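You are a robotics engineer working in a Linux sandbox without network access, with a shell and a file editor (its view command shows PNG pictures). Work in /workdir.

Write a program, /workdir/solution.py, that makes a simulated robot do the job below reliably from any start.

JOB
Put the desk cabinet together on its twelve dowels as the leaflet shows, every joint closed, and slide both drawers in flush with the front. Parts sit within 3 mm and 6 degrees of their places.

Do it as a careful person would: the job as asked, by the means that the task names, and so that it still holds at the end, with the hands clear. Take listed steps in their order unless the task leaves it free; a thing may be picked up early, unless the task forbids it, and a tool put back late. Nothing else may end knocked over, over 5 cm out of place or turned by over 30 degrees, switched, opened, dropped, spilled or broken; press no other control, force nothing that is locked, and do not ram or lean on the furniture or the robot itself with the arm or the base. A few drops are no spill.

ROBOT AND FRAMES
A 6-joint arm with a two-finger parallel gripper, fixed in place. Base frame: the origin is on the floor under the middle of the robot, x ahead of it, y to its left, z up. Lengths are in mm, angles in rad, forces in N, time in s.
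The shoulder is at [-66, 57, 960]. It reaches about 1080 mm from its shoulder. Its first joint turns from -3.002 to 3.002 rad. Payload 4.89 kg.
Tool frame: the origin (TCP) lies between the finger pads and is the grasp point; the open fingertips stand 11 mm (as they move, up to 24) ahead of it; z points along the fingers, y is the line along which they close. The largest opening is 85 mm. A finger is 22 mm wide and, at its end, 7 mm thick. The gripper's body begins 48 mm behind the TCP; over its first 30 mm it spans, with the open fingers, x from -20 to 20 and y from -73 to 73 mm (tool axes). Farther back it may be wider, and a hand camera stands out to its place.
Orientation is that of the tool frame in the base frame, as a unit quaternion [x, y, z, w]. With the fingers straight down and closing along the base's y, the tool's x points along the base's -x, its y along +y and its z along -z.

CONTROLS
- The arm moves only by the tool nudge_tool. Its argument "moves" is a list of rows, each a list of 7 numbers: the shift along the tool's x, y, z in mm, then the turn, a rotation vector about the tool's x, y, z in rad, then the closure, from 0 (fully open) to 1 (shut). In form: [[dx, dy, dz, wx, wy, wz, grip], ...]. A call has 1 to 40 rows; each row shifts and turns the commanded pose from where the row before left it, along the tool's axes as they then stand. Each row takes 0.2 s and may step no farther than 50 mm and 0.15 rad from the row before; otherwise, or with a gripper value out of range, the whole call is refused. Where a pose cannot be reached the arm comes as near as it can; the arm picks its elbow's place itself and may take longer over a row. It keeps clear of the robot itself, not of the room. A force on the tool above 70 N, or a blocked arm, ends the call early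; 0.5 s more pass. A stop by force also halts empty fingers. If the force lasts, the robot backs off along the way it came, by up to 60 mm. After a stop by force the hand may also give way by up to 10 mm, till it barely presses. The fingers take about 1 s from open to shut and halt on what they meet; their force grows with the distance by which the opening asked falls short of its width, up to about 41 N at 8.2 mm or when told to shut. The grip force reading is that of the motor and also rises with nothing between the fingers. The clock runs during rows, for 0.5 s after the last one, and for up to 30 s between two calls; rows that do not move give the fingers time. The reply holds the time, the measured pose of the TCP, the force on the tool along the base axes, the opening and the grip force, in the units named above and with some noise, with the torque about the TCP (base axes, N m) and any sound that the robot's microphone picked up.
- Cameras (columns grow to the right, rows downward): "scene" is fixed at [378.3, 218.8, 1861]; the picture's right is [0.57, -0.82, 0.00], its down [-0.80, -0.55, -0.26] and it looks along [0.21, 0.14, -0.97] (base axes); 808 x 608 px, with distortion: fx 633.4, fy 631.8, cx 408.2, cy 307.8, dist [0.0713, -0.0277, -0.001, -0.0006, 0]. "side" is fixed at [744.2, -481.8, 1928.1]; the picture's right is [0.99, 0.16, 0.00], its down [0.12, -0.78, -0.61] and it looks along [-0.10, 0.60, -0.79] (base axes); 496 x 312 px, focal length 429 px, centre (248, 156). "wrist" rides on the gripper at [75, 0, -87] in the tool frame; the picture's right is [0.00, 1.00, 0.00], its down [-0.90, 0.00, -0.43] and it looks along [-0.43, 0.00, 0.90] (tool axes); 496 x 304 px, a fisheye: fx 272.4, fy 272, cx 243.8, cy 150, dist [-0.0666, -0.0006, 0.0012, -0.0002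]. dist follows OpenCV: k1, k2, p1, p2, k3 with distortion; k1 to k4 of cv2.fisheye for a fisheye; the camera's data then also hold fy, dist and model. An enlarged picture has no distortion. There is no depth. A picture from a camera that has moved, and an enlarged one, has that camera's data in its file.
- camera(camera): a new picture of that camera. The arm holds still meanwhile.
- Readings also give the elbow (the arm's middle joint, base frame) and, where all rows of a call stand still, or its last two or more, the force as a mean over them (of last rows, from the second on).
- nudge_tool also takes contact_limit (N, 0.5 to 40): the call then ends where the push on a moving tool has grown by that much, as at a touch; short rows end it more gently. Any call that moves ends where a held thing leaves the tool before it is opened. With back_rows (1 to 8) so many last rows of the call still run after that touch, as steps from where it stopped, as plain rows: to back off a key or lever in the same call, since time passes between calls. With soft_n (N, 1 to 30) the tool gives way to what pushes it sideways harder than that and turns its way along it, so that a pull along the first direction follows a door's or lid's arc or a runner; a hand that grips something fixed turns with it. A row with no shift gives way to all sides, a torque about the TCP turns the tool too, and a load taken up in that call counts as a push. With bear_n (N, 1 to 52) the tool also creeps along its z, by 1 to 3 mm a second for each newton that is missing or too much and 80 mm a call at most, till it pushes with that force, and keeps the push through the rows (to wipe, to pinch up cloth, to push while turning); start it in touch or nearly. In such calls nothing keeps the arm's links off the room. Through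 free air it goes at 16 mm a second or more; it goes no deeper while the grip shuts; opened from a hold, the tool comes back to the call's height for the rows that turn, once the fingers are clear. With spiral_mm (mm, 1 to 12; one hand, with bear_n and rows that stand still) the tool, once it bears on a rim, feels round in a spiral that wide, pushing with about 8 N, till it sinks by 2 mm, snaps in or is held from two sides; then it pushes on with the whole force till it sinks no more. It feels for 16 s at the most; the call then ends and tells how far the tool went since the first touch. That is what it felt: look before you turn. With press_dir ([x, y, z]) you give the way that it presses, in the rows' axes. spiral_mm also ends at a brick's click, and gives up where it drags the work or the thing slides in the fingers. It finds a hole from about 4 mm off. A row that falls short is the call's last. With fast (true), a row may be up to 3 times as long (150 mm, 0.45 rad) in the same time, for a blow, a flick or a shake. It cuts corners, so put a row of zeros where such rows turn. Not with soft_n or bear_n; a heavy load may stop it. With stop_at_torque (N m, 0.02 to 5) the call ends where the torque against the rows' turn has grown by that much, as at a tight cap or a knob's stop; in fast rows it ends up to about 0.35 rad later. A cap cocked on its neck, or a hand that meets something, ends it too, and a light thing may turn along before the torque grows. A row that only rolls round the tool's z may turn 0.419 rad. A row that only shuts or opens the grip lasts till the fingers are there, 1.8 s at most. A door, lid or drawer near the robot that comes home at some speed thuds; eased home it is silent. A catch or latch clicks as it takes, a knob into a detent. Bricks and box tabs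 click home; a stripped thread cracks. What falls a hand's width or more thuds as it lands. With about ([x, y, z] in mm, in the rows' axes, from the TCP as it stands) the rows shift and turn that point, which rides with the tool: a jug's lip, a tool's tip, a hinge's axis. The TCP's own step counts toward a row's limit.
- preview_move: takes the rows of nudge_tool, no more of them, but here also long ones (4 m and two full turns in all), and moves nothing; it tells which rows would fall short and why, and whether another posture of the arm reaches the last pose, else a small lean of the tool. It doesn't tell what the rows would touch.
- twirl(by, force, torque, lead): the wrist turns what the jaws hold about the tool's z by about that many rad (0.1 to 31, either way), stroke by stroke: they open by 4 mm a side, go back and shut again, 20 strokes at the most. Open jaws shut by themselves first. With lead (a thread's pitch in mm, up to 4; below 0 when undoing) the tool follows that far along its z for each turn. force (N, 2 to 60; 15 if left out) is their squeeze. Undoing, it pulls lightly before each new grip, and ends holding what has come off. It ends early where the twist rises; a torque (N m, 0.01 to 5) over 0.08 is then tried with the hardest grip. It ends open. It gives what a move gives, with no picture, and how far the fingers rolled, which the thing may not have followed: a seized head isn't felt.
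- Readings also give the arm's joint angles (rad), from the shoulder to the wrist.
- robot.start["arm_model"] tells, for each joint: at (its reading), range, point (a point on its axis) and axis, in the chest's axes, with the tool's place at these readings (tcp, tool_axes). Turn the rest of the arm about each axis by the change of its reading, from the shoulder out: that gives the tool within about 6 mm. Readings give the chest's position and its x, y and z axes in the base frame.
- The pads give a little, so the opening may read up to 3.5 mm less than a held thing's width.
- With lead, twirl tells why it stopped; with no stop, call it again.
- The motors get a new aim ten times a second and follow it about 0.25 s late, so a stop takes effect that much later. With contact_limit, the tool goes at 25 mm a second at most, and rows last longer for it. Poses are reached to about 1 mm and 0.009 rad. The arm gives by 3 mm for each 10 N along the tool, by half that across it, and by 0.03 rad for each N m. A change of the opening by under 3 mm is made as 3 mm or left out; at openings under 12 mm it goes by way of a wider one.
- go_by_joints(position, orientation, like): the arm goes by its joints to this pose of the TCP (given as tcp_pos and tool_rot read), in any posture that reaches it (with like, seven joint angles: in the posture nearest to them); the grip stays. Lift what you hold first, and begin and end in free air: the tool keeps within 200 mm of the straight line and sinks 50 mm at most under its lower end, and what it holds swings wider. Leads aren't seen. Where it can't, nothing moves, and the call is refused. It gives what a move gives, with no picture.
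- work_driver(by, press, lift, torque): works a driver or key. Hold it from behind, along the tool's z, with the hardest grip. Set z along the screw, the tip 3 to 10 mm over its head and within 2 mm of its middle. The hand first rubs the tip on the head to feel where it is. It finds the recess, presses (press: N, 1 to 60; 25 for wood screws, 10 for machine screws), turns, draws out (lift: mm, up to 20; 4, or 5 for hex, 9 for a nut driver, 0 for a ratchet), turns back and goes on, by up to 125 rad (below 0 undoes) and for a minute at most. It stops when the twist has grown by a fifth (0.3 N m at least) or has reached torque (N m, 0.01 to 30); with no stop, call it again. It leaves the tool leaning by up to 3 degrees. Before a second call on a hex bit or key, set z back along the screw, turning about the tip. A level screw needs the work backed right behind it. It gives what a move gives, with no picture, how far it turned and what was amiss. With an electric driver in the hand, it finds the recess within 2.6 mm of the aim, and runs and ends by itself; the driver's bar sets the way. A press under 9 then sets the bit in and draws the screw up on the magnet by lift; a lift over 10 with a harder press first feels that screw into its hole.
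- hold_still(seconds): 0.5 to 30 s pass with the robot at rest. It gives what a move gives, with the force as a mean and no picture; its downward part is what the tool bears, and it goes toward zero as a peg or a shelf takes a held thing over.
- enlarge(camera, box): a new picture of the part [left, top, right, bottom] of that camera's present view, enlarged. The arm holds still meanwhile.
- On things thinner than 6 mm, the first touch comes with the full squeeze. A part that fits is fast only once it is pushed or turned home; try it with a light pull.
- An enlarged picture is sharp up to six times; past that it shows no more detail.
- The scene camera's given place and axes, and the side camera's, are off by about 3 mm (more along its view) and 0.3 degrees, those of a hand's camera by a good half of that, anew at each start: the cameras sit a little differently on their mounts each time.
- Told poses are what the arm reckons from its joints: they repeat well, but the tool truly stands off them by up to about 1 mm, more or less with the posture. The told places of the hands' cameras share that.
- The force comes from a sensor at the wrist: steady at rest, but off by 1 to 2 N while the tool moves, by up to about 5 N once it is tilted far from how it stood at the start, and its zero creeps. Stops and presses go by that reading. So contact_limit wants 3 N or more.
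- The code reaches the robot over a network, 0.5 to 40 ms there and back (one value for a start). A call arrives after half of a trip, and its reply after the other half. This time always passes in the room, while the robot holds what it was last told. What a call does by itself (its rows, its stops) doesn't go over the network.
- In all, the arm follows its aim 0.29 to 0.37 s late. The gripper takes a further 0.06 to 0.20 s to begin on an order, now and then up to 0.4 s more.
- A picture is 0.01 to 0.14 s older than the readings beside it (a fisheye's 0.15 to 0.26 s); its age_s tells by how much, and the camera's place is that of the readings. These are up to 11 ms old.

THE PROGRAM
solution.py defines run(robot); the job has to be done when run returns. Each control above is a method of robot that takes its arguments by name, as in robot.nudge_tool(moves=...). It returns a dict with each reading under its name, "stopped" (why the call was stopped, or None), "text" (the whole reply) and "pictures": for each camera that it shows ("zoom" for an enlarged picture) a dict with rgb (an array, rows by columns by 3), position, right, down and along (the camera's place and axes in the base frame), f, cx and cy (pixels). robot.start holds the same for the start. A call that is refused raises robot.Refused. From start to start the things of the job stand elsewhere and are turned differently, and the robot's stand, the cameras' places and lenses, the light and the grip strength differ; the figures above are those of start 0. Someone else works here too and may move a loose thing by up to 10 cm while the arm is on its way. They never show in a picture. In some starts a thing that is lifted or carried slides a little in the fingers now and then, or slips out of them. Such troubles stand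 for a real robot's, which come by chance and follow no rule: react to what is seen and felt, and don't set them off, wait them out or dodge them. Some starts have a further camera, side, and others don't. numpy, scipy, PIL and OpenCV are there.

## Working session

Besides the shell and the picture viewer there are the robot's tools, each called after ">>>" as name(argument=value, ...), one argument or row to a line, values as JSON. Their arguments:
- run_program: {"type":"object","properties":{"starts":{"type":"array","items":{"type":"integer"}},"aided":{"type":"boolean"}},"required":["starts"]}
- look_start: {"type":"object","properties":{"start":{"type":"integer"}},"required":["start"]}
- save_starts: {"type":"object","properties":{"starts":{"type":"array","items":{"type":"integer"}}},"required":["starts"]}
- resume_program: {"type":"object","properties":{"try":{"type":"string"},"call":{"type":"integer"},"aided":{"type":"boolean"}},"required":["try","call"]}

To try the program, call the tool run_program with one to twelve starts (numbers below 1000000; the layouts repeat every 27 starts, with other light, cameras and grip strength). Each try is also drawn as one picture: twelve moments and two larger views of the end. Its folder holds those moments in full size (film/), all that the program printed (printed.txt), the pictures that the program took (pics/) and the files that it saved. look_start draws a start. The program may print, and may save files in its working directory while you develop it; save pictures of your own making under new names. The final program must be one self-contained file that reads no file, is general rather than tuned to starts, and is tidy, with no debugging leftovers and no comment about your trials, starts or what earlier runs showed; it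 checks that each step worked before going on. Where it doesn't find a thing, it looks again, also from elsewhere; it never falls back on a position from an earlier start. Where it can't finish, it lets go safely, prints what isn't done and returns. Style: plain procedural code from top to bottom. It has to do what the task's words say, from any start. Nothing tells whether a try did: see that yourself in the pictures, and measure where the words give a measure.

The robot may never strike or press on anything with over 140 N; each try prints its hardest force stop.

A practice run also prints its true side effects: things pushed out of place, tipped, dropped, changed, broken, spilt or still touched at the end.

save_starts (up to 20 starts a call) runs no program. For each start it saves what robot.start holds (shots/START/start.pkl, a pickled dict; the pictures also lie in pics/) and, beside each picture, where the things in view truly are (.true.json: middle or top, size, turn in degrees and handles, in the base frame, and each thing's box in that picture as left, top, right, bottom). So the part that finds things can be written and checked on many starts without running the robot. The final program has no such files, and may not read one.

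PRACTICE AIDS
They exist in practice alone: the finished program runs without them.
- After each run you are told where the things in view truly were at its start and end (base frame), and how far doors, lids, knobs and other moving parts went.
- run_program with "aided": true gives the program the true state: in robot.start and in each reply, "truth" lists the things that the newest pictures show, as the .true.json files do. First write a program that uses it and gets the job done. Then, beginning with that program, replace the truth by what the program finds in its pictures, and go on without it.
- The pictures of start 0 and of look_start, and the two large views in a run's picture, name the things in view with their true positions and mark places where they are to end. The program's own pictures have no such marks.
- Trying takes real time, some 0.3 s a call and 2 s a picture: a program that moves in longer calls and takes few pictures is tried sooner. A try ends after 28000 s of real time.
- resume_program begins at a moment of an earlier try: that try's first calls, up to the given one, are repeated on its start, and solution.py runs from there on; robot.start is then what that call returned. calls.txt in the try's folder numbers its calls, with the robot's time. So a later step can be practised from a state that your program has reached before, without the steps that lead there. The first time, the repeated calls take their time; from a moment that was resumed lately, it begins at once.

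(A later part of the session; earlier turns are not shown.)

```bash
cd /workdir; sed -n 290,540p dev/e_task.py
```

```text
        k = best_goal([path[-1] for path in paths], paths[0][0] @ inv(paths[0][-1]))
        return None if k is None else paths[k]

    sure = not (edge_on(thing) and host["shape"] is BASE and abs(at(inv(thing["seat"]), (0, 0, 12))[0]) > 6)
    for least in (0.8, 0.75, 0.65, 0.5):
        if not sure:
            path = [known(host) @ seat for seat in way_in()]
            square_up([path[-1] @ turn for turn in turns], path[0] @ inv(path[-1]))
        path = best_path()
        if path is None:
            return False
        hover = tool_for(path[0])
        if aside:
            sides = [raised(hover, 45) @ shift(30, y, 0) for y in (-aside, aside)]
            hover = tool_at(within_reach(posture(min(sides, key=lambda T: distance(T[:3, 3])))))
        travel(hover)
        sure = look_in_hand(least)
        if not sure:
            continue
        view = look(host)
        if beside:
            look_at_parts(host, beside, view)
        path = best_path()
        if path is None or np.linalg.norm(turn_of(inv(hover) @ tool_for(path[0]))) > 0.3:
            continue
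        tools = [tool_for(T) for T in path[:-1]]
        move([pose(np.r_[tools[0][:2, 3], max(hover[2, 3], tools[0][2, 3])], R=tools[0][:3, :3]), tools[0]], 25)
        passed = tools[:1] + list(itertools.takewhile(lambda T: not touch(T, 4 if T is tools[1] else 10, 5), tools[1:]))
        if len(passed) == len(tools):
            lack = lower_in(path[-1], depth, force)
            if lack > 2:
                sure = look_in_hand()
                lack = pose_of(thing)[2, 3] - path[-1][2, 3]
            if sure and lack < min(depth - 4, 12):
                let_go(host, inv(host["T"]) @ raised(path[-1], max(0.0, lack)))
                return True
        dbg("  retreat", len(passed), len(tools)) #dbg
        for T in passed[::-1]:
            touch(T, 25, 5)
    return False


def straight_down(seat, depth):
    return [raised(seat, depth + 18), seat]


def move_thing(thing, will_do=None):
    """Leaves the thing where will_do() holds, or else in a handier rest or on the way to one. Tells whether there is a way to."""
    def to_handier_rest():
        return plan_move(thing, rests[:-1], lambda: True)

    rests = rests_of(thing["shape"])
    rests = rests if thing is held() else rests[:rest_of(thing) + 1]
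    found = (will_do and plan_move(thing, rests, will_do)) or to_handier_rest()
    if not found and len(rests) > 1 and thing is not held():
        found = plan_move(thing, rests[-1:], to_handier_rest)
    found = found or plan_move(thing, rests[-1:], lambda: True)
    if not found:
        return False
    grip, host, T = found
    dbg("move", thing["name"], "from", pose_of(thing)[:3, 3], "to", T[:3, 3], T[2, :3], host and host["name"]) #dbg
    thing.setdefault("home", pose_of(thing))
    if thing is held() or pick(thing, grip):
        if host is None:
            set_down(T)
        else:
            seat = inv(host["T"]) @ T
            if not put_in(host, lambda: straight_down(seat, RACK_DEPTH), [np.eye(4)], RACK_DEPTH, 8):
                raise Trouble("the %s did not go into the %s" % (thing["name"], host["name"]))
    return True


def within_grasp(thing):
    return any(grips_for(thing, rest, False) for rest in rests_of(thing["shape"]))


def clear_round(thing):
    """Moves a neighbour that keeps the hand from the thing. Tells whether there is one."""
    for other in sorted(neighbours(thing, "holds"), key=lambda other: np.linalg.norm((other["T"] - known(thing))[:2, 3]))[:3]:
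        T, other["T"] = other["T"], None
        helps = within_grasp(thing)
        other["T"] = T
        if helps and move_thing(other, lambda: within_grasp(thing)):
            return True
    return False


def tray_under(thing):
    """The drawer or top into which the thing has fallen beyond the fingers' grasp, or may have, if it is seen nowhere. Else None."""
    if thing["host"] or thing["shape"] is DRAWER or "holds" not in thing["shape"]:
        return None
    if thing["T"] is None:
        points, margin = thing["trail"], 0.6 * PATCH
    else:
        points, margin = middle_of(thing["shape"], thing["T"])[None], 0.0
    trays = []
    for tray in neighbours(thing, "tips") if points is not None else []:
        box = corners(solids(tray["shape"], np.eye(4), margin))[:, :2]
        inside = at(inv(tray["T"]), points)[:, :2]
        if ((inside > box.min(0)) & (inside < box.max(0))).all(1).any() and (tray["shape"] is DRAWER or not margin):
            trays.append(tray)
    return trays[S["troubles"] % len(trays)] if trays and (thing["T"] is None or not within_grasp(thing)) else None


def tip_out(thing, tray):
    """Tips the thing out of the tray, low over a free part of the desk, and puts the tray back."""
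    def just_clear(T):
        return raised(T, S["desk"] + 14 - corners(solids(tray["shape"], T))[:, 2].min())

    def tipped_poses():
        lies = [raised(just_clear(step([0, 0, 0, *turn])), -S["desk"]) for turn in tray["shape"]["tips"]]
        spots = [[T for lie in lies for T in free_spots(tray, lie, solids(tray["shape"], tray["T"], 30), rim)] for rim in (60, 15)]
        return [T for poses in spots for T in sorted(poses, key=lambda T: np.linalg.norm((T - tray["T"])[:2, 3]))]

    def tipping(T):
        back = unit(np.cross(T[:3, 2], UP)) * tilt_of(T)
        return [tool_for(just_clear(about(middle_of(tray["shape"], T), back * share) @ T)) for share in np.linspace(0.6, 0, 7)]

    trail = thing["trail"] if thing["T"] is None else tray["T"][None, :3, 3]
    if thing["T"] is not None:
        thing.update(host=tray["name"], seat=inv(tray["T"]) @ thing["T"])
    try:
        take(tray, tipped_poses(), LIFT)
    finally:
        thing.update(host=None, T=None, meant=None, trail=trail)
    tipped = next((T for T in tipped_poses() if best_goal([T], LIFT) is not None and reachable(np.array(tipping(T))).all()), None)
    if tipped is None:
        raise Trouble("the %s cannot be tipped" % tray["name"])
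    dbg("tip out", tray["name"], "at", tipped[:3, 3], "lean %.0f" % math.degrees(math.pi - tilt_of(tool_for(tipped)))) #dbg
    thing["trail"] = np.concatenate([[np.r_[middle_of(tray["shape"], tipped)[:2], S["desk"]]], trail])
    travel(tool_at(within_reach(posture(raised(tipping(tipped)[0], 30)))))
    move(tipping(tipped), 15, rest=5)
    move([tool_at(within_reach(posture(raised(S["aim"], 70))))], 15, rest=5)
    set_down(tray["T"])
    survey()


def fingers_at(point, yaw, lean):
    """The tool pose that puts the lowest corner of the shut fingers at the point."""
    return pointing_down(point, yaw, lean) @ shift(-11 if lean else 0, 0, -fingertip(0))


def shove_from(thing, way, far):
    """A tool pose from which the shut fingers can shove the thing that far along the way, or None."""
    own, others = solids(whole(thing), known(thing)), bodies([thing])
    box = corners(own)
    middle, low = middle_of(thing["shape"], known(thing)), box[:, 2].min()
    points = []
    for part in (corners([body]) for body in solids(thing["shape"], known(thing))):
        steady = thing["shape"] is DOWEL or part[:, 2].max() - low < 0.7 * np.ptp(box @ way)
        across = np.cross(way, part - middle)[:, 2]
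        if steady and across.min() < 0 < across.max():
            points.append(np.r_[middle[:2], max(part[:, 2].max() - 8, low)] + way * ((part - middle) @ way).min())
    for lean, turn, point in itertools.product((0, 0.3, 0.6, 0.9), (0, 0.5, -0.5, 1, -1, QUARTER), points):
        tools = (fingers_at(point - back * way, bearing(point) + turn, lean) for back in range(10, 40, 4))
        tool = next((T for T in tools if reachable(T, 4) and hand_gap(T, 0, own) > 4), None)
        if tool is not None and hand_gap(pose(14 * way) @ tool, 0, own) < 0:
            path = np.array([raised(tool, 40)] + [pose(k * way) @ raised(tool, 5) for k in np.linspace(0, far + 8, 5)])
            if reachable(path, 4).all() and all(hand_gap(T, 0, others + desk_body()) > LEAST_ROOM for T in path):
                return tool
    return None


def shove(thing):
    """Pushes or hooks a thing that no grip fits to where it is nearer or has more room. Tells whether there is a way to."""
    now, others = known(thing), bodies([thing])
    points = points_on(whole(thing), now, 8)
    clearance = clearance_map(others)

    def drawback(by):
        return max(0, distance(points.mean(0) + by) - 800) + 1.5 * max(0, 70 - read_off(S["chart"], clearance, points + by).min())

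    axes = np.concatenate([now[:3, :3].T] + [known(named("base"))[:3, :2].T] * (thing["shape"] is DOWEL))
    ways = [sign * unit(axis * [1, 1, 0]) for axis in axes if abs(axis[2]) < 0.5 for sign in (-1, 1)]
    strokes = (35,) if thing["shape"] is RACK else (35, 70, 110, 150)
    for way, far in sorted(itertools.product(ways, strokes), key=lambda push: drawback(push[0] * push[1]) + 0.1 * push[1]):
        clear = all(gap(points + k * way + [0, 0, 2], others) > -1 for k in range(10, far + 10, 10))
        tool = shove_from(thing, way, far) if clear and drawback(way * far) < drawback(0) - 8 else None
        if tool is not None:
            dbg("shove", thing["name"], way * far, "lean %.0f" % math.degrees(math.pi - tilt_of(tool))) #dbg
            thing.setdefault("home", now)
            S["grip"] = SHUT
            travel(raised(tool, 40))
            if touch(raised(tool, -2), 4, 3):
                move([raised(S["aim"], 1.5)])
            touch(pose((far + 8) * way) @ S["aim"], 10, 5)
            move([pose(-6 * way) @ S["aim"], pose(-6 * way) @ raised(S["aim"], 40)], 10)
            thing["T"] = pose(far * way) @ now
            lose(thing, "was shoved")
            survey()
            return True
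    return False


def take(thing, goals, way):
    """Picks the thing up with a grip that suits one of the goals. One that lies badly or out of reach is moved first."""
    def will_do():
        return plan(thing, goals, way)

    rack, surveyed = named("rack"), False
    for _ in range(9):
        if thing is held() and best_goal(goals, way) is not None:
            return
        tray = tray_under(thing)
        grip = None if tray or thing is held() else will_do()
        if grip:
            pick(thing, grip)
        elif tray:
            tip_out(thing, tray)
        elif not surveyed:
            survey()
            surveyed = True
        elif thing["shape"] is PANEL and thing is not held() and distance(known(rack)[:3, 3]) > 850:
            if not (move_thing(rack, lambda: distance(rack["T"][:3, 3]) < 800) or shove(rack)):
                break
        elif not (move_thing(thing, will_do) or thing is not held() and (clear_round(thing) or not thing["host"] and shove(thing))):
            break
    raise Trouble("no way was found to take the %s" % thing["name"])


def push_home(point, above, force):
    """Presses with shut fingers on what stands about that far above the point. Gives how far above the point it ends."""
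    options = []
    for lean in (0, 0.1, 0.2, 0.3, 0.45):
        for yaw in [yaw_of(S["aim"]) + math.pi] * (lean == 0) + [bearing(point) + turn for turn in (0, -0.8, 0.8)]:
            tool = fingers_at(point, yaw, lean)
            if reachable(raised(tool, above + 20), 4):
                options.append(tool)
    tool = next((T for T in options if hand_gap(raised(T, above + 8), 0, bodies()) > 3), None)
    if tool is None:
        raise Trouble("the hand finds no room to press")
    high = raised(tool, above + 12)
    if np.linalg.norm((high - S["aim"])[:3, 3]) < 45 and np.linalg.norm(turn_of(inv(high) @ S["aim"])) < 0.3:
        move([high], 20)
    else:
        travel(high, 0)
    if S["grip"] != SHUT:
        set_grip(SHUT)
    if touch(raised(tool, -4), 4, 2) and S["tool"][2, 3] > tool[2, 3] + 0.6:
        dbg("  touch", round(S["tool"][2, 3] - tool[2, 3], 2)) #dbg
        press(force, tool[2, 3] - 0.2)
    left = S["tool"][2, 3] - tool[2, 3]
    dbg("  pressed", round(left, 2)) #dbg
    move([raised(tool, max(left, 0) + 12)], 15)
    return left
```

```bash
cd /workdir; cat dev/f_run.py
```

```text
# ---------------------------------------------------------------- dowels, uprights, back panels and top

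def part_for(place, shape):
    """The part that is meant for this place; at first, the nearest one of its kind that is left."""
    if place not in S["places"]:
        left = [thing for thing in S["things"] if thing["shape"] is shape and thing["name"] not in S["places"].values()]
        S["places"][place] = min(left, key=lambda thing: distance(known(thing)[:3, 3]) if pose_of(thing) is not None else 1e4)["name"]
    return named(S["places"][place])


def upright_at(x):
    return named(S["places"]["upright", x])


def uprights_beside(bay):
    return [upright_at(x) for x in UPRIGHT_X if abs(x - bay) < 60]


def between_uprights(bay, y):
    """The middle between the two uprights of a bay, at this depth."""
    return np.mean([T[0, 3] + T[0, 0] / T[1, 0] * (y - T[1, 3]) for T in (upright["seat"] for upright in uprights_beside(bay))])


def insert(thing, way_in, turns, depth, force, beside=(), aside=0):
    """Takes the thing and puts it into the cabinet, unless it is there."""
    base = named("base")
    if thing["host"] != "base":
        path = [known(base) @ seat for seat in way_in()]
        take(thing, [path[-1] @ turn for turn in turns], path[0] @ inv(path[-1]))
        if not put_in(base, way_in, turns, depth, force, beside, aside):
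            raise Trouble("the %s did not go in" % thing["name"])


def drive_home(thing, seat, points, force):
    """Presses on these points of a thing that is in the cabinet until it is down on its seat."""
    base = named("base")
    for _ in range(3):
        above = max(0.0, thing["seat"][2, 3] - seat[2, 3])
        lacks = [push_home(at(known(base) @ seat, point), above, force) for point in points]
        if min(lacks) < -3:
            raise lose(thing, "is not in its place", known(base) @ seat)
        thing["seat"][2, 3] = seat[2, 3] + (max(lacks) - 0.5 if max(lacks) > 1.2 else 0)
        if max(lacks) <= 1.2:
            return
        force = min(1.25 * force, 62)
    if max(lacks) > 2.2:
        raise lose(thing, "stands %.1f mm proud" % max(lacks), known(thing))


def fit_dowel(x, y, upper):
    dowel = part_for(("dowel", x, y, upper), DOWEL)

    def seat(depth):
        if upper:
            mouth = min(at(upright_at(x)["seat"], [(end, 0, UPRIGHT_HEIGHT) for end in HOLE_Y]), key=lambda p: abs(p[1] - y))
            return pose(mouth - [0, 0, depth])
        return shift(x, y, BASE_TOP - depth)

    turns = [pose(yaw=k * math.pi / 6) for k in range(12)]
    insert(dowel, lambda: straight_down(seat(9), 9), turns, 9, 16, [upright_at(x)] if upper else [])
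    dowel["stands on"] = upright_at(x)["name"] if upper else None
    drive_home(dowel, seat(UPRIGHT_HOLE_DEPTH if upper else BASE_HOLE_DEPTH), [(0, 0, DOWEL_LENGTH)], 48)


def upright_seat(x):
    return pose((x * 1.003, 0, BASE_TOP), QUARTER)


def fit_upright(x):
    upright, depth = part_for(("upright", x), UPRIGHT), DOWEL_LENGTH - BASE_HOLE_DEPTH
    insert(upright, lambda: straight_down(upright_seat(x), depth), HALF_TURNS, depth, 18)
    drive_home(upright, upright_seat(x), [(0, 0, UPRIGHT_HEIGHT)], 30)


def fit_panel(bay):
    """The panel just fits between the uprights, so it goes down between them askew, is set straight, and then goes to its groove."""
    panel = part_for(("panel", bay), PANEL)

    def place(y, z, yaw=0.0):
        x = between_uprights(bay, y)
        return pose((np.clip(x, bay - 0.4, bay + 0.4) if y == GROOVE_Y else x, y, BASE_TOP + z), yaw)

    def way_in():
        return [place(35, UPRIGHT_HEIGHT + 16, 0.5), place(35, 5, 0.5), place(35, 5), place(GROOVE_Y, 5), place(GROOVE_Y, -GROOVE_DEPTH)]

    insert(panel, way_in, HALF_TURNS, GROOVE_DEPTH, 12, uprights_beside(bay))
    drive_home(panel, way_in()[-1], [(0, 0, PANEL_HEIGHT)], 20)


def fit_top():
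    top, depth = named("top"), DOWEL_LENGTH - UPRIGHT_HOLE_DEPTH

    def seat():
        middle = np.mean([upright_at(x)["seat"][:2, 3] for x in UPRIGHT_X], 0)
        return pose(np.r_[middle, BASE_TOP + UPRIGHT_HEIGHT])

    insert(top, lambda: straight_down(seat(), depth), HALF_TURNS, depth, 25, aside=165)
    drive_home(top, seat(), [(x, 0, TOP_THICKNESS) for x in (-98, 98)], 40)


# ---------------------------------------------------------------- sliding the cabinet to where the work can be done

def cabinet_will_do(T, drawers_too, spare=0.0):
    """Whether the arm reaches all uprights with the cabinet at T, and if asked, whether the drawers have their way in."""
    points = [(x, 0, 0) for x in UPRIGHT_X] + [(x, -190, 0) for x in BAY_X if drawers_too]
    if distance(at(T, points)).max() > 888 - spare:
        return False
    leaflet = named("leaflet")
    if not drawers_too or leaflet["T"] is None:
        return True
    hand = at(T, [(x, -200, z) for x in BAY_X for z in (130, 200, 270)])
    leaflet = solids(LEAFLET, leaflet["T"])
    return gap(hand, leaflet, 70.0) > spare and gap(points_on(drawer_lane(), T, 20), leaflet) > spare + 2


def cabinet_path(drawers_too):
    """The poses through which the cabinet can be slid between the other things to the nearest place that will do, or None."""
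    base = named("base")
    now, start, units = known(base), np.array([24, 24, 27]), np.array([15, 15, 0.125])

    def pose_at(node):
        x, y, turn = (node - start) * units
        return pose(now[:3, 3] + [x, y, 0], yaw_of(now) + turn)

    clearance = clearance_map(bodies([base]))
    footprint = surface([((-117, -65, 0), (117, 65, 1))], 13)[::2]
    xs, ys, turns = (np.arange(-n, n + 1) * size for n, size in zip(start, units))
    places = now[:3, 3] + np.stack(np.meshgrid(xs, ys, [0], indexing="ij"), -1)
    least = np.stack([read_off(S["chart"], clearance, places + at(pose(yaw=yaw_of(now) + turn), footprint)).min(-1) for turn in turns], -1)
    free = (least >= np.clip(least[tuple(start)], 2.5, 7)) & (distance(places) > 500) & (distance(places) < 900)
    toll = np.pad(np.where(free, 1 + 10 / np.maximum(least, 1), np.inf)[1:-1, 1:-1, 1:-1], 1, constant_values=np.inf)
    hops = [np.array(hop) for hop in itertools.product((-1, 0, 1), repeat=3) if any(hop)]
    far = np.full(toll.shape, np.inf)
    far[tuple(start)] = 0
    for _, hop in itertools.product(range(50), hops):
        here, there = overlap(far.shape, hop)
        far[here] = np.minimum(far[here], far[there] + toll[here] * np.linalg.norm(hop))
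    ends = np.argwhere((far < np.inf) & (least > 11))
    ends = ends[np.argsort(far[tuple(ends.T)])]
    nodes = [next((node for node in ends if cabinet_will_do(pose_at(node), drawers_too, 14)), None)]
    if nodes[0] is None:
        return None
    while far[tuple(nodes[-1])] > 0:
        node = nodes[-1]
        nodes.append(node + min(hops, key=lambda hop: far[tuple(node + hop)] + toll[tuple(node)] * np.linalg.norm(hop)))
    return [pose_at(node) for node in ndimage.uniform_filter1d(np.array([start] + nodes[::-1] + nodes[:1], float), 3, 0, mode="nearest")]


def slide_cabinet(path):
    """Slides the cabinet through these poses by its middle upright."""
    base, upright = named("base"), upright_at(0)
    others = bodies([base])

    def goes_along(grip):
        tools = np.array(path) @ upright["seat"] @ grip["hold"]
        return strain(tools).max() < 1.5 and all(hand_gap(T, grip["open"], others) > 4 for T in tools[::2])

    grips = [grip for grip in grips_of(UPRIGHT) if grip["cost"] < 0.6 and goes_along(grip)]
    grip = grips and plan(upright, [path[-1] @ upright["seat"]], LIFT, grips)
    square = min((upright_seat(0) @ turn for turn in HALF_TURNS), key=lambda T: abs(yaw_of(T @ inv(upright["seat"]))))
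    dbg("slide cabinet", path[-1][:3, 3] - path[0][:3, 3], math.degrees(yaw_of(path[-1] @ inv(path[0]))), len(path)) #dbg
    if not grip or not pick(upright, grip, 0):
        raise Trouble("the cabinet could not be taken by its middle upright")
    try:
        seat = inv(base["T"]) @ pose_of(upright)
        move([tool_for(T @ inv(path[0]) @ base["T"] @ seat) for T in path[1:]], 6, rest=3, contact_limit=18)
        base["T"] = pose(np.r_[pose_of(upright)[:2, 3], S["desk"]], yaw_of(pose_of(upright) @ inv(seat)))
        look(base)
        move([tool_for(base["T"] @ square)], 3, rest=1)
    finally:
        let_go(base, square)


def settle_cabinet(drawers_too):
    """Slides the cabinet, if the rest of the job cannot be done where it stands."""
    base = named("base")
    for _ in range(6):
        if cabinet_will_do(known(base), drawers_too):
            return
        survey()
        path = cabinet_path(drawers_too)
        if path is not None:
            slide_cabinet(list(itertools.takewhile(lambda T: abs(yaw_of(T @ inv(path[0]))) < 1.75, path)))
            continue
        loose = [thing for thing in S["things"] if not thing["host"] and (thing["shape"] is DRAWER or thing["shape"] is TOP)]
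        nearest = min(loose, key=lambda thing: np.linalg.norm((known(thing) - base["T"])[:2, 3]))
        if not drawers_too or not move_thing(nearest, lambda: np.linalg.norm((nearest["T"] - base["T"])[:2, 3]) > 320):
            return


# ---------------------------------------------------------------- the drawers

def tell_drawers():
    """Tells the drawers apart by the colour of one's front, against its plain wooden rim."""
    drawers = sorted((thing for thing in S["things"] if thing["shape"] is DRAWER), key=lambda thing: distance(known(thing)[:3, 3]))
    drawers = drawers[::-1] if S["troubles"] % 2 else drawers
    drawer = drawers[0]
    yaw = yaw_of(drawer["T"]) + QUARTER
    outer = math.cos(yaw - bearing(drawer["T"][:3, 3])) > 0
    view_of(at(drawer["T"], (0, -50, 40)), yaw if outer else yaw + math.pi, 250)
    view = look(drawer)

    def warmth(points):
        points = at(drawer["T"], points)
        points = points[~hidden(view["T"][:3, 3], points, bodies() + view["hand"])]
        if len(points) < 4:
            raise Trouble("the drawer's front is hidden")
        uv = project(view, points).astype(np.float32)
        colour = np.median(cv2.remap(view["img"], uv[None, :, 0], uv[None, :, 1], cv2.INTER_LINEAR)[0], 0)
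        return colour[0] - colour[2]

    across = np.arange(-32, 33, 8)
    front = warmth([(x, y, z) for x in across for y in (DRAWER_FRONT - 0.3, -45.3) for z in (44, 50)])
    front -= warmth([(x, -51.5, 58) for x in across])
    dbg("front colour", front) #dbg
    if abs(front) < 0.15:
        raise Trouble("the drawer's colour is not clear")
    for thing, bay in zip(drawers, BAY_X if front > 0 else BAY_X[::-1]):
        thing["name"] = "yellow drawer" if bay < 0 else "teal drawer"
        S["places"]["drawer", bay] = thing["name"]


def look_at_front(bay):
    """Looks at the cabinet from the front and corrects how its base, uprights and top stand. Gives the picture."""
    base = named("base")
    view_of(at(known(base), (bay, FRONT_Y - 10, 50)), yaw_of(base["T"]) + QUARTER, 220)
    view = look(base)
    look_at_parts(base, [named("top")] + [upright_at(x) for x in UPRIGHT_X], view, None)
    return view


def start_drawer(drawer, bay):
    """Carries the drawer into its bay far enough to stay there by itself.

    The uprights have play and may leave the bay too narrow, so one back corner goes in first and pushes its upright aside."""
    base = named("base")

    def place(depth, lift=4, aside=0, side=0):
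        askew = about((44.2 * side, DRAWER_BACK, 0), (0, 0, 0.1 * side))
        return known(base) @ shift(bay + aside * side, FRONT_Y + depth - DRAWER_BACK, BASE_TOP + lift) @ askew

    def reached():
        return at(inv(known(base)) @ pose_of(drawer), (0, DRAWER_BACK, 0))[1] - FRONT_Y

    for other in [thing for thing in S["things"] if thing["shape"] is DRAWER and not thing["host"] and thing is not drawer]:
        if not held() and gap(points_on(drawer_lane([bay]), known(base), 12), solids(DRAWER, known(other))) < 16:
            survey()
            move_thing(other)
            if gap(points_on(drawer_lane([bay]), known(base), 12), solids(DRAWER, known(other))) < 8:
                raise Trouble("the %s is in the way" % other["name"])
    if not held():
        look_at_front(bay)
    take(drawer, [place(78, 1)], place(-14) @ inv(place(78, 1)))
    travel(tool_for(place(-14)))
    for side in np.sign(bay) * np.array([-1, 1, -1]):
        look_in_hand()
        move([tool_for(place(-6, 4, -3, side))], 10)
        try:
            if not touch(tool_for(place(4.4, 4, -3, side)), 3.5, 1.5):
                touch(tool_for(place(4.4, 4, 3, side)), 3.5, 1)
                dbg("  corner", (inv(place(4.4, 4, 0, side)) @ pose_of(drawer))[:3, 3], S["force"]) #dbg
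                touch(pose(13 * pose_of(drawer)[:3, 1]) @ S["aim"], 4.5, 1.5)
            dbg("  drawer depth", round(reached(), 1), S["force"]) #dbg
            if reached() > 9.5:
                touch(tool_for(place(20)), 9, 2)
                touch(tool_for(place(78, 1.5)), 7, 4)
            dbg("  drawer depth", round(reached(), 1), S["force"]) #dbg
            if reached() > 70 and touch(raised(S["aim"], -9), 3, 1.5):
                dbg("  rests at", (inv(place(78, 0)) @ pose_of(drawer))[:3, 3]) #dbg
                return let_go(base, inv(base["T"]) @ place(reached(), 0))
        finally:
            if drawer is held():
                touch(pose(-(reached() + 14) * pose_of(drawer)[:3, 1]) @ S["aim"], 25, 5)
        move([tool_for(place(-14))], 8, rest=3)
    raise Trouble("the %s did not go into its bay" % drawer["name"])


def push_drawer(drawer, by):
    """Pushes the drawer in by its knob, with the side of the shut fingers."""
    T = known(named("base"))
    inward = T[:3, 1]
    tip = at(pose_of(drawer), (0, KNOB_END - 11, 24 + fingertip(0)))
    tools = [pointing_down(tip, yaw_of(T) + turn) for turn in (QUARTER, -QUARTER)]
    tool = min(tools, key=lambda T: abs(posture(T)[5] - posture(S["aim"])[5]) + 10 * (not reachable(T, 4)))
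    travel(pose(-6 * inward) @ tool, 0)
    touch(pose(by * inward) @ tool, 12 + 6 * S["troubles"], 3 if by > 6 else 1)
    drawer["seat"] = shift(y=(S["tool"][:3, 3] - tip) @ inward) @ drawer["seat"]
    move([pose(-10 * inward) @ S["aim"]], 10)


def pull_drawer(drawer, by):
    """Pulls the drawer out by its knob."""
    base = named("base")
    grip = plan(drawer, [known(drawer)], np.eye(4), grips_of(KNOB))
    if not grip or not pick(drawer, grip, 0):
        raise Trouble("the %s could not be taken by its knob" % drawer["name"])
    try:
        touch(pose(-by * base["T"][:3, 1]) @ S["aim"], 15, 1)
    finally:
        let_go(base, inv(base["T"]) @ pose_of(drawer))


def make_flush(bay, within):
    """Moves the drawer until its front is flush with the cabinet's. Gives the number of moves that it took."""
    drawer = named(S["places"]["drawer", bay])
    lost_motion = 0.2
    for moves in range(8):
        S["grip"] = SHUT
        view = look_at_front(bay)
        if not any(look_in_seat(drawer, view, [1, 3, 0.3, 0.004, 0.004, 0.01], (1, span, 0, 0, 0, 0)) for span in (10, 45)):
            raise lose(drawer, "is not seen in its bay")
        proud = FRONT_Y - at(drawer["seat"], (0, DRAWER_FRONT, 0))[1]
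        dbg("  proud", round(proud, 2)) #dbg
        if abs(proud) < within + 0.1 * moves:
            return moves
        if proud > 7:
            push_drawer(drawer, proud - 4)
        elif proud > 0:
            push_drawer(drawer, proud + lost_motion)
            lost_motion += 0.6
        else:
            pull_drawer(drawer, -proud)
    raise Trouble("the %s does not stay flush" % drawer["name"])


def fit_drawer(bay):
    if ("drawer", bay) not in S["places"]:
        tell_drawers()
    drawer = named(S["places"]["drawer", bay])
    if drawer["host"] != "base":
        start_drawer(drawer, bay)
    make_flush(bay, 1.1)


def check_drawers():
    """One drawer may move while the other is pushed, so both are looked at until neither needs a move."""
    if all(sum(make_flush(bay, 1.7) for bay in BAY_X) for _ in range(4)):
        raise Trouble("the drawers do not stay flush")


# ---------------------------------------------------------------- the whole job

def return_rack():
    """Puts the rack back, if it had to be moved."""
    rack = named("rack")
    if "home" in rack and (rack is held() or np.linalg.norm((known(rack) - rack["home"])[:2, 3]) > 20):
        take(rack, [rack["home"]], LIFT)
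        set_down(rack["home"])


def find_all():
    survey()
    calibrate()


def recover():
    """Gets the hand into free air after trouble and looks where everything is."""
    note(S["robot"].hold_still(seconds=1.5))
    S.update(aim=S["tool"], adrift=True)
    if held() and S["opening"] < held()["grip"]["width"] / 2:
        lose(held(), "fell")
    if held():
        touch(raised(S["aim"], 25), 15, 5)
        look_in_hand()
    else:
        touch(S["aim"] @ shift(z=-35), 15, 5)
    survey()
    if held() and S["troubles"] % 2 == 0:
        move_thing(held())


def give_up():
    """Sets down what the hand holds and gets it clear of the desk."""
    for _ in range(3):
        try:
            recover()
            if held() and not move_thing(held()):
                spot = free_spots(held(), np.eye(4))[0][:3, 3]
                travel(pointing_down(spot + [0, 0, 180], bearing(spot)))
                touch(raised(S["aim"], -160), 3.5)
                let_go(None, pose_of(held()))
            return park()
        except (Trouble, S["robot"].Refused, ValueError, IndexError) as trouble:
            print("letting go: %s" % trouble)


def begin(robot):
    S.clear()
    S.update(robot=robot, things=[], places={}, grips={}, troubles=0, desk=DESK_HEIGHT, mount=np.eye(4), scene_error=np.eye(4),
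             grip=FULL_OPENING, adrift=True)
    note(robot.start)
    learn_arm(robot.start)
    pictures = robot.start["pictures"]
    S.update(aim=S["tool"], lens=pictures["wrist"], eye=inv(S["tool"]) @ as_view(pictures["wrist"])["T"], overview=as_view(pictures["scene"]))
    for name, shape in [("leaflet", LEAFLET), ("top", TOP), ("base", BASE), ("drawer 1", DRAWER), ("drawer 2", DRAWER), ("dowel block", HOLDER),
                        ("rack", RACK), ("upright 1", UPRIGHT), ("upright 2", UPRIGHT), ("upright 3", UPRIGHT)]:
        add_thing(name, shape)
    for k, p in enumerate(HOLDER_SEATS):
        add_thing("dowel %d" % (k + 1), DOWEL, "dowel block", pose(p))
    for k, p in enumerate(RACK_SEATS):
        add_thing("back panel %d" % (k + 1), PANEL, "rack", pose(p))


def run(robot):
    begin(robot)
    steps = [("find the parts", find_all, ())]
    steps += [("lower dowel", fit_dowel, (x, y, False)) for x in UPRIGHT_X for y in HOLE_Y]
    steps += [("middle upright", fit_upright, (0,)), ("bring the cabinet within reach", settle_cabinet, (False,))]
    steps += [("outer upright", fit_upright, (x,)) for x in UPRIGHT_X[::2]]
    steps += [("make room for the drawers", settle_cabinet, (True,))]
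    steps += [("back panel", fit_panel, (x,)) for x in BAY_X]
    steps += [("upper dowel", fit_dowel, (x, y, True)) for x in UPRIGHT_X for y in HOLE_Y]
    steps += [("top", fit_top, ())] + [("drawer", fit_drawer, (x,)) for x in BAY_X]
    steps += [("put the rack back", return_rack, ()), ("check the drawers", check_drawers, ()), ("clear the hand", park, ())]
    first = dbg_resume(robot) #dbg
    for k, (name, task, where) in enumerate(steps):
        if k < first: continue #dbg
        dbg_step(k, name, where) #dbg
        for attempt in range(7):
            S["troubles"] = attempt
            try:
                if attempt:
                    recover()
                task(*where)
                break
            except (Trouble, robot.Refused, ValueError, IndexError) as trouble:
                print("%s: %s" % (name, trouble))
                dbg_error(trouble) #dbg
        else:
            give_up()
            print("Not done: " + ", ".join(name for name, _, _ in steps[k:]))
            return
    print("The cabinet is together and both drawers are in.")
```

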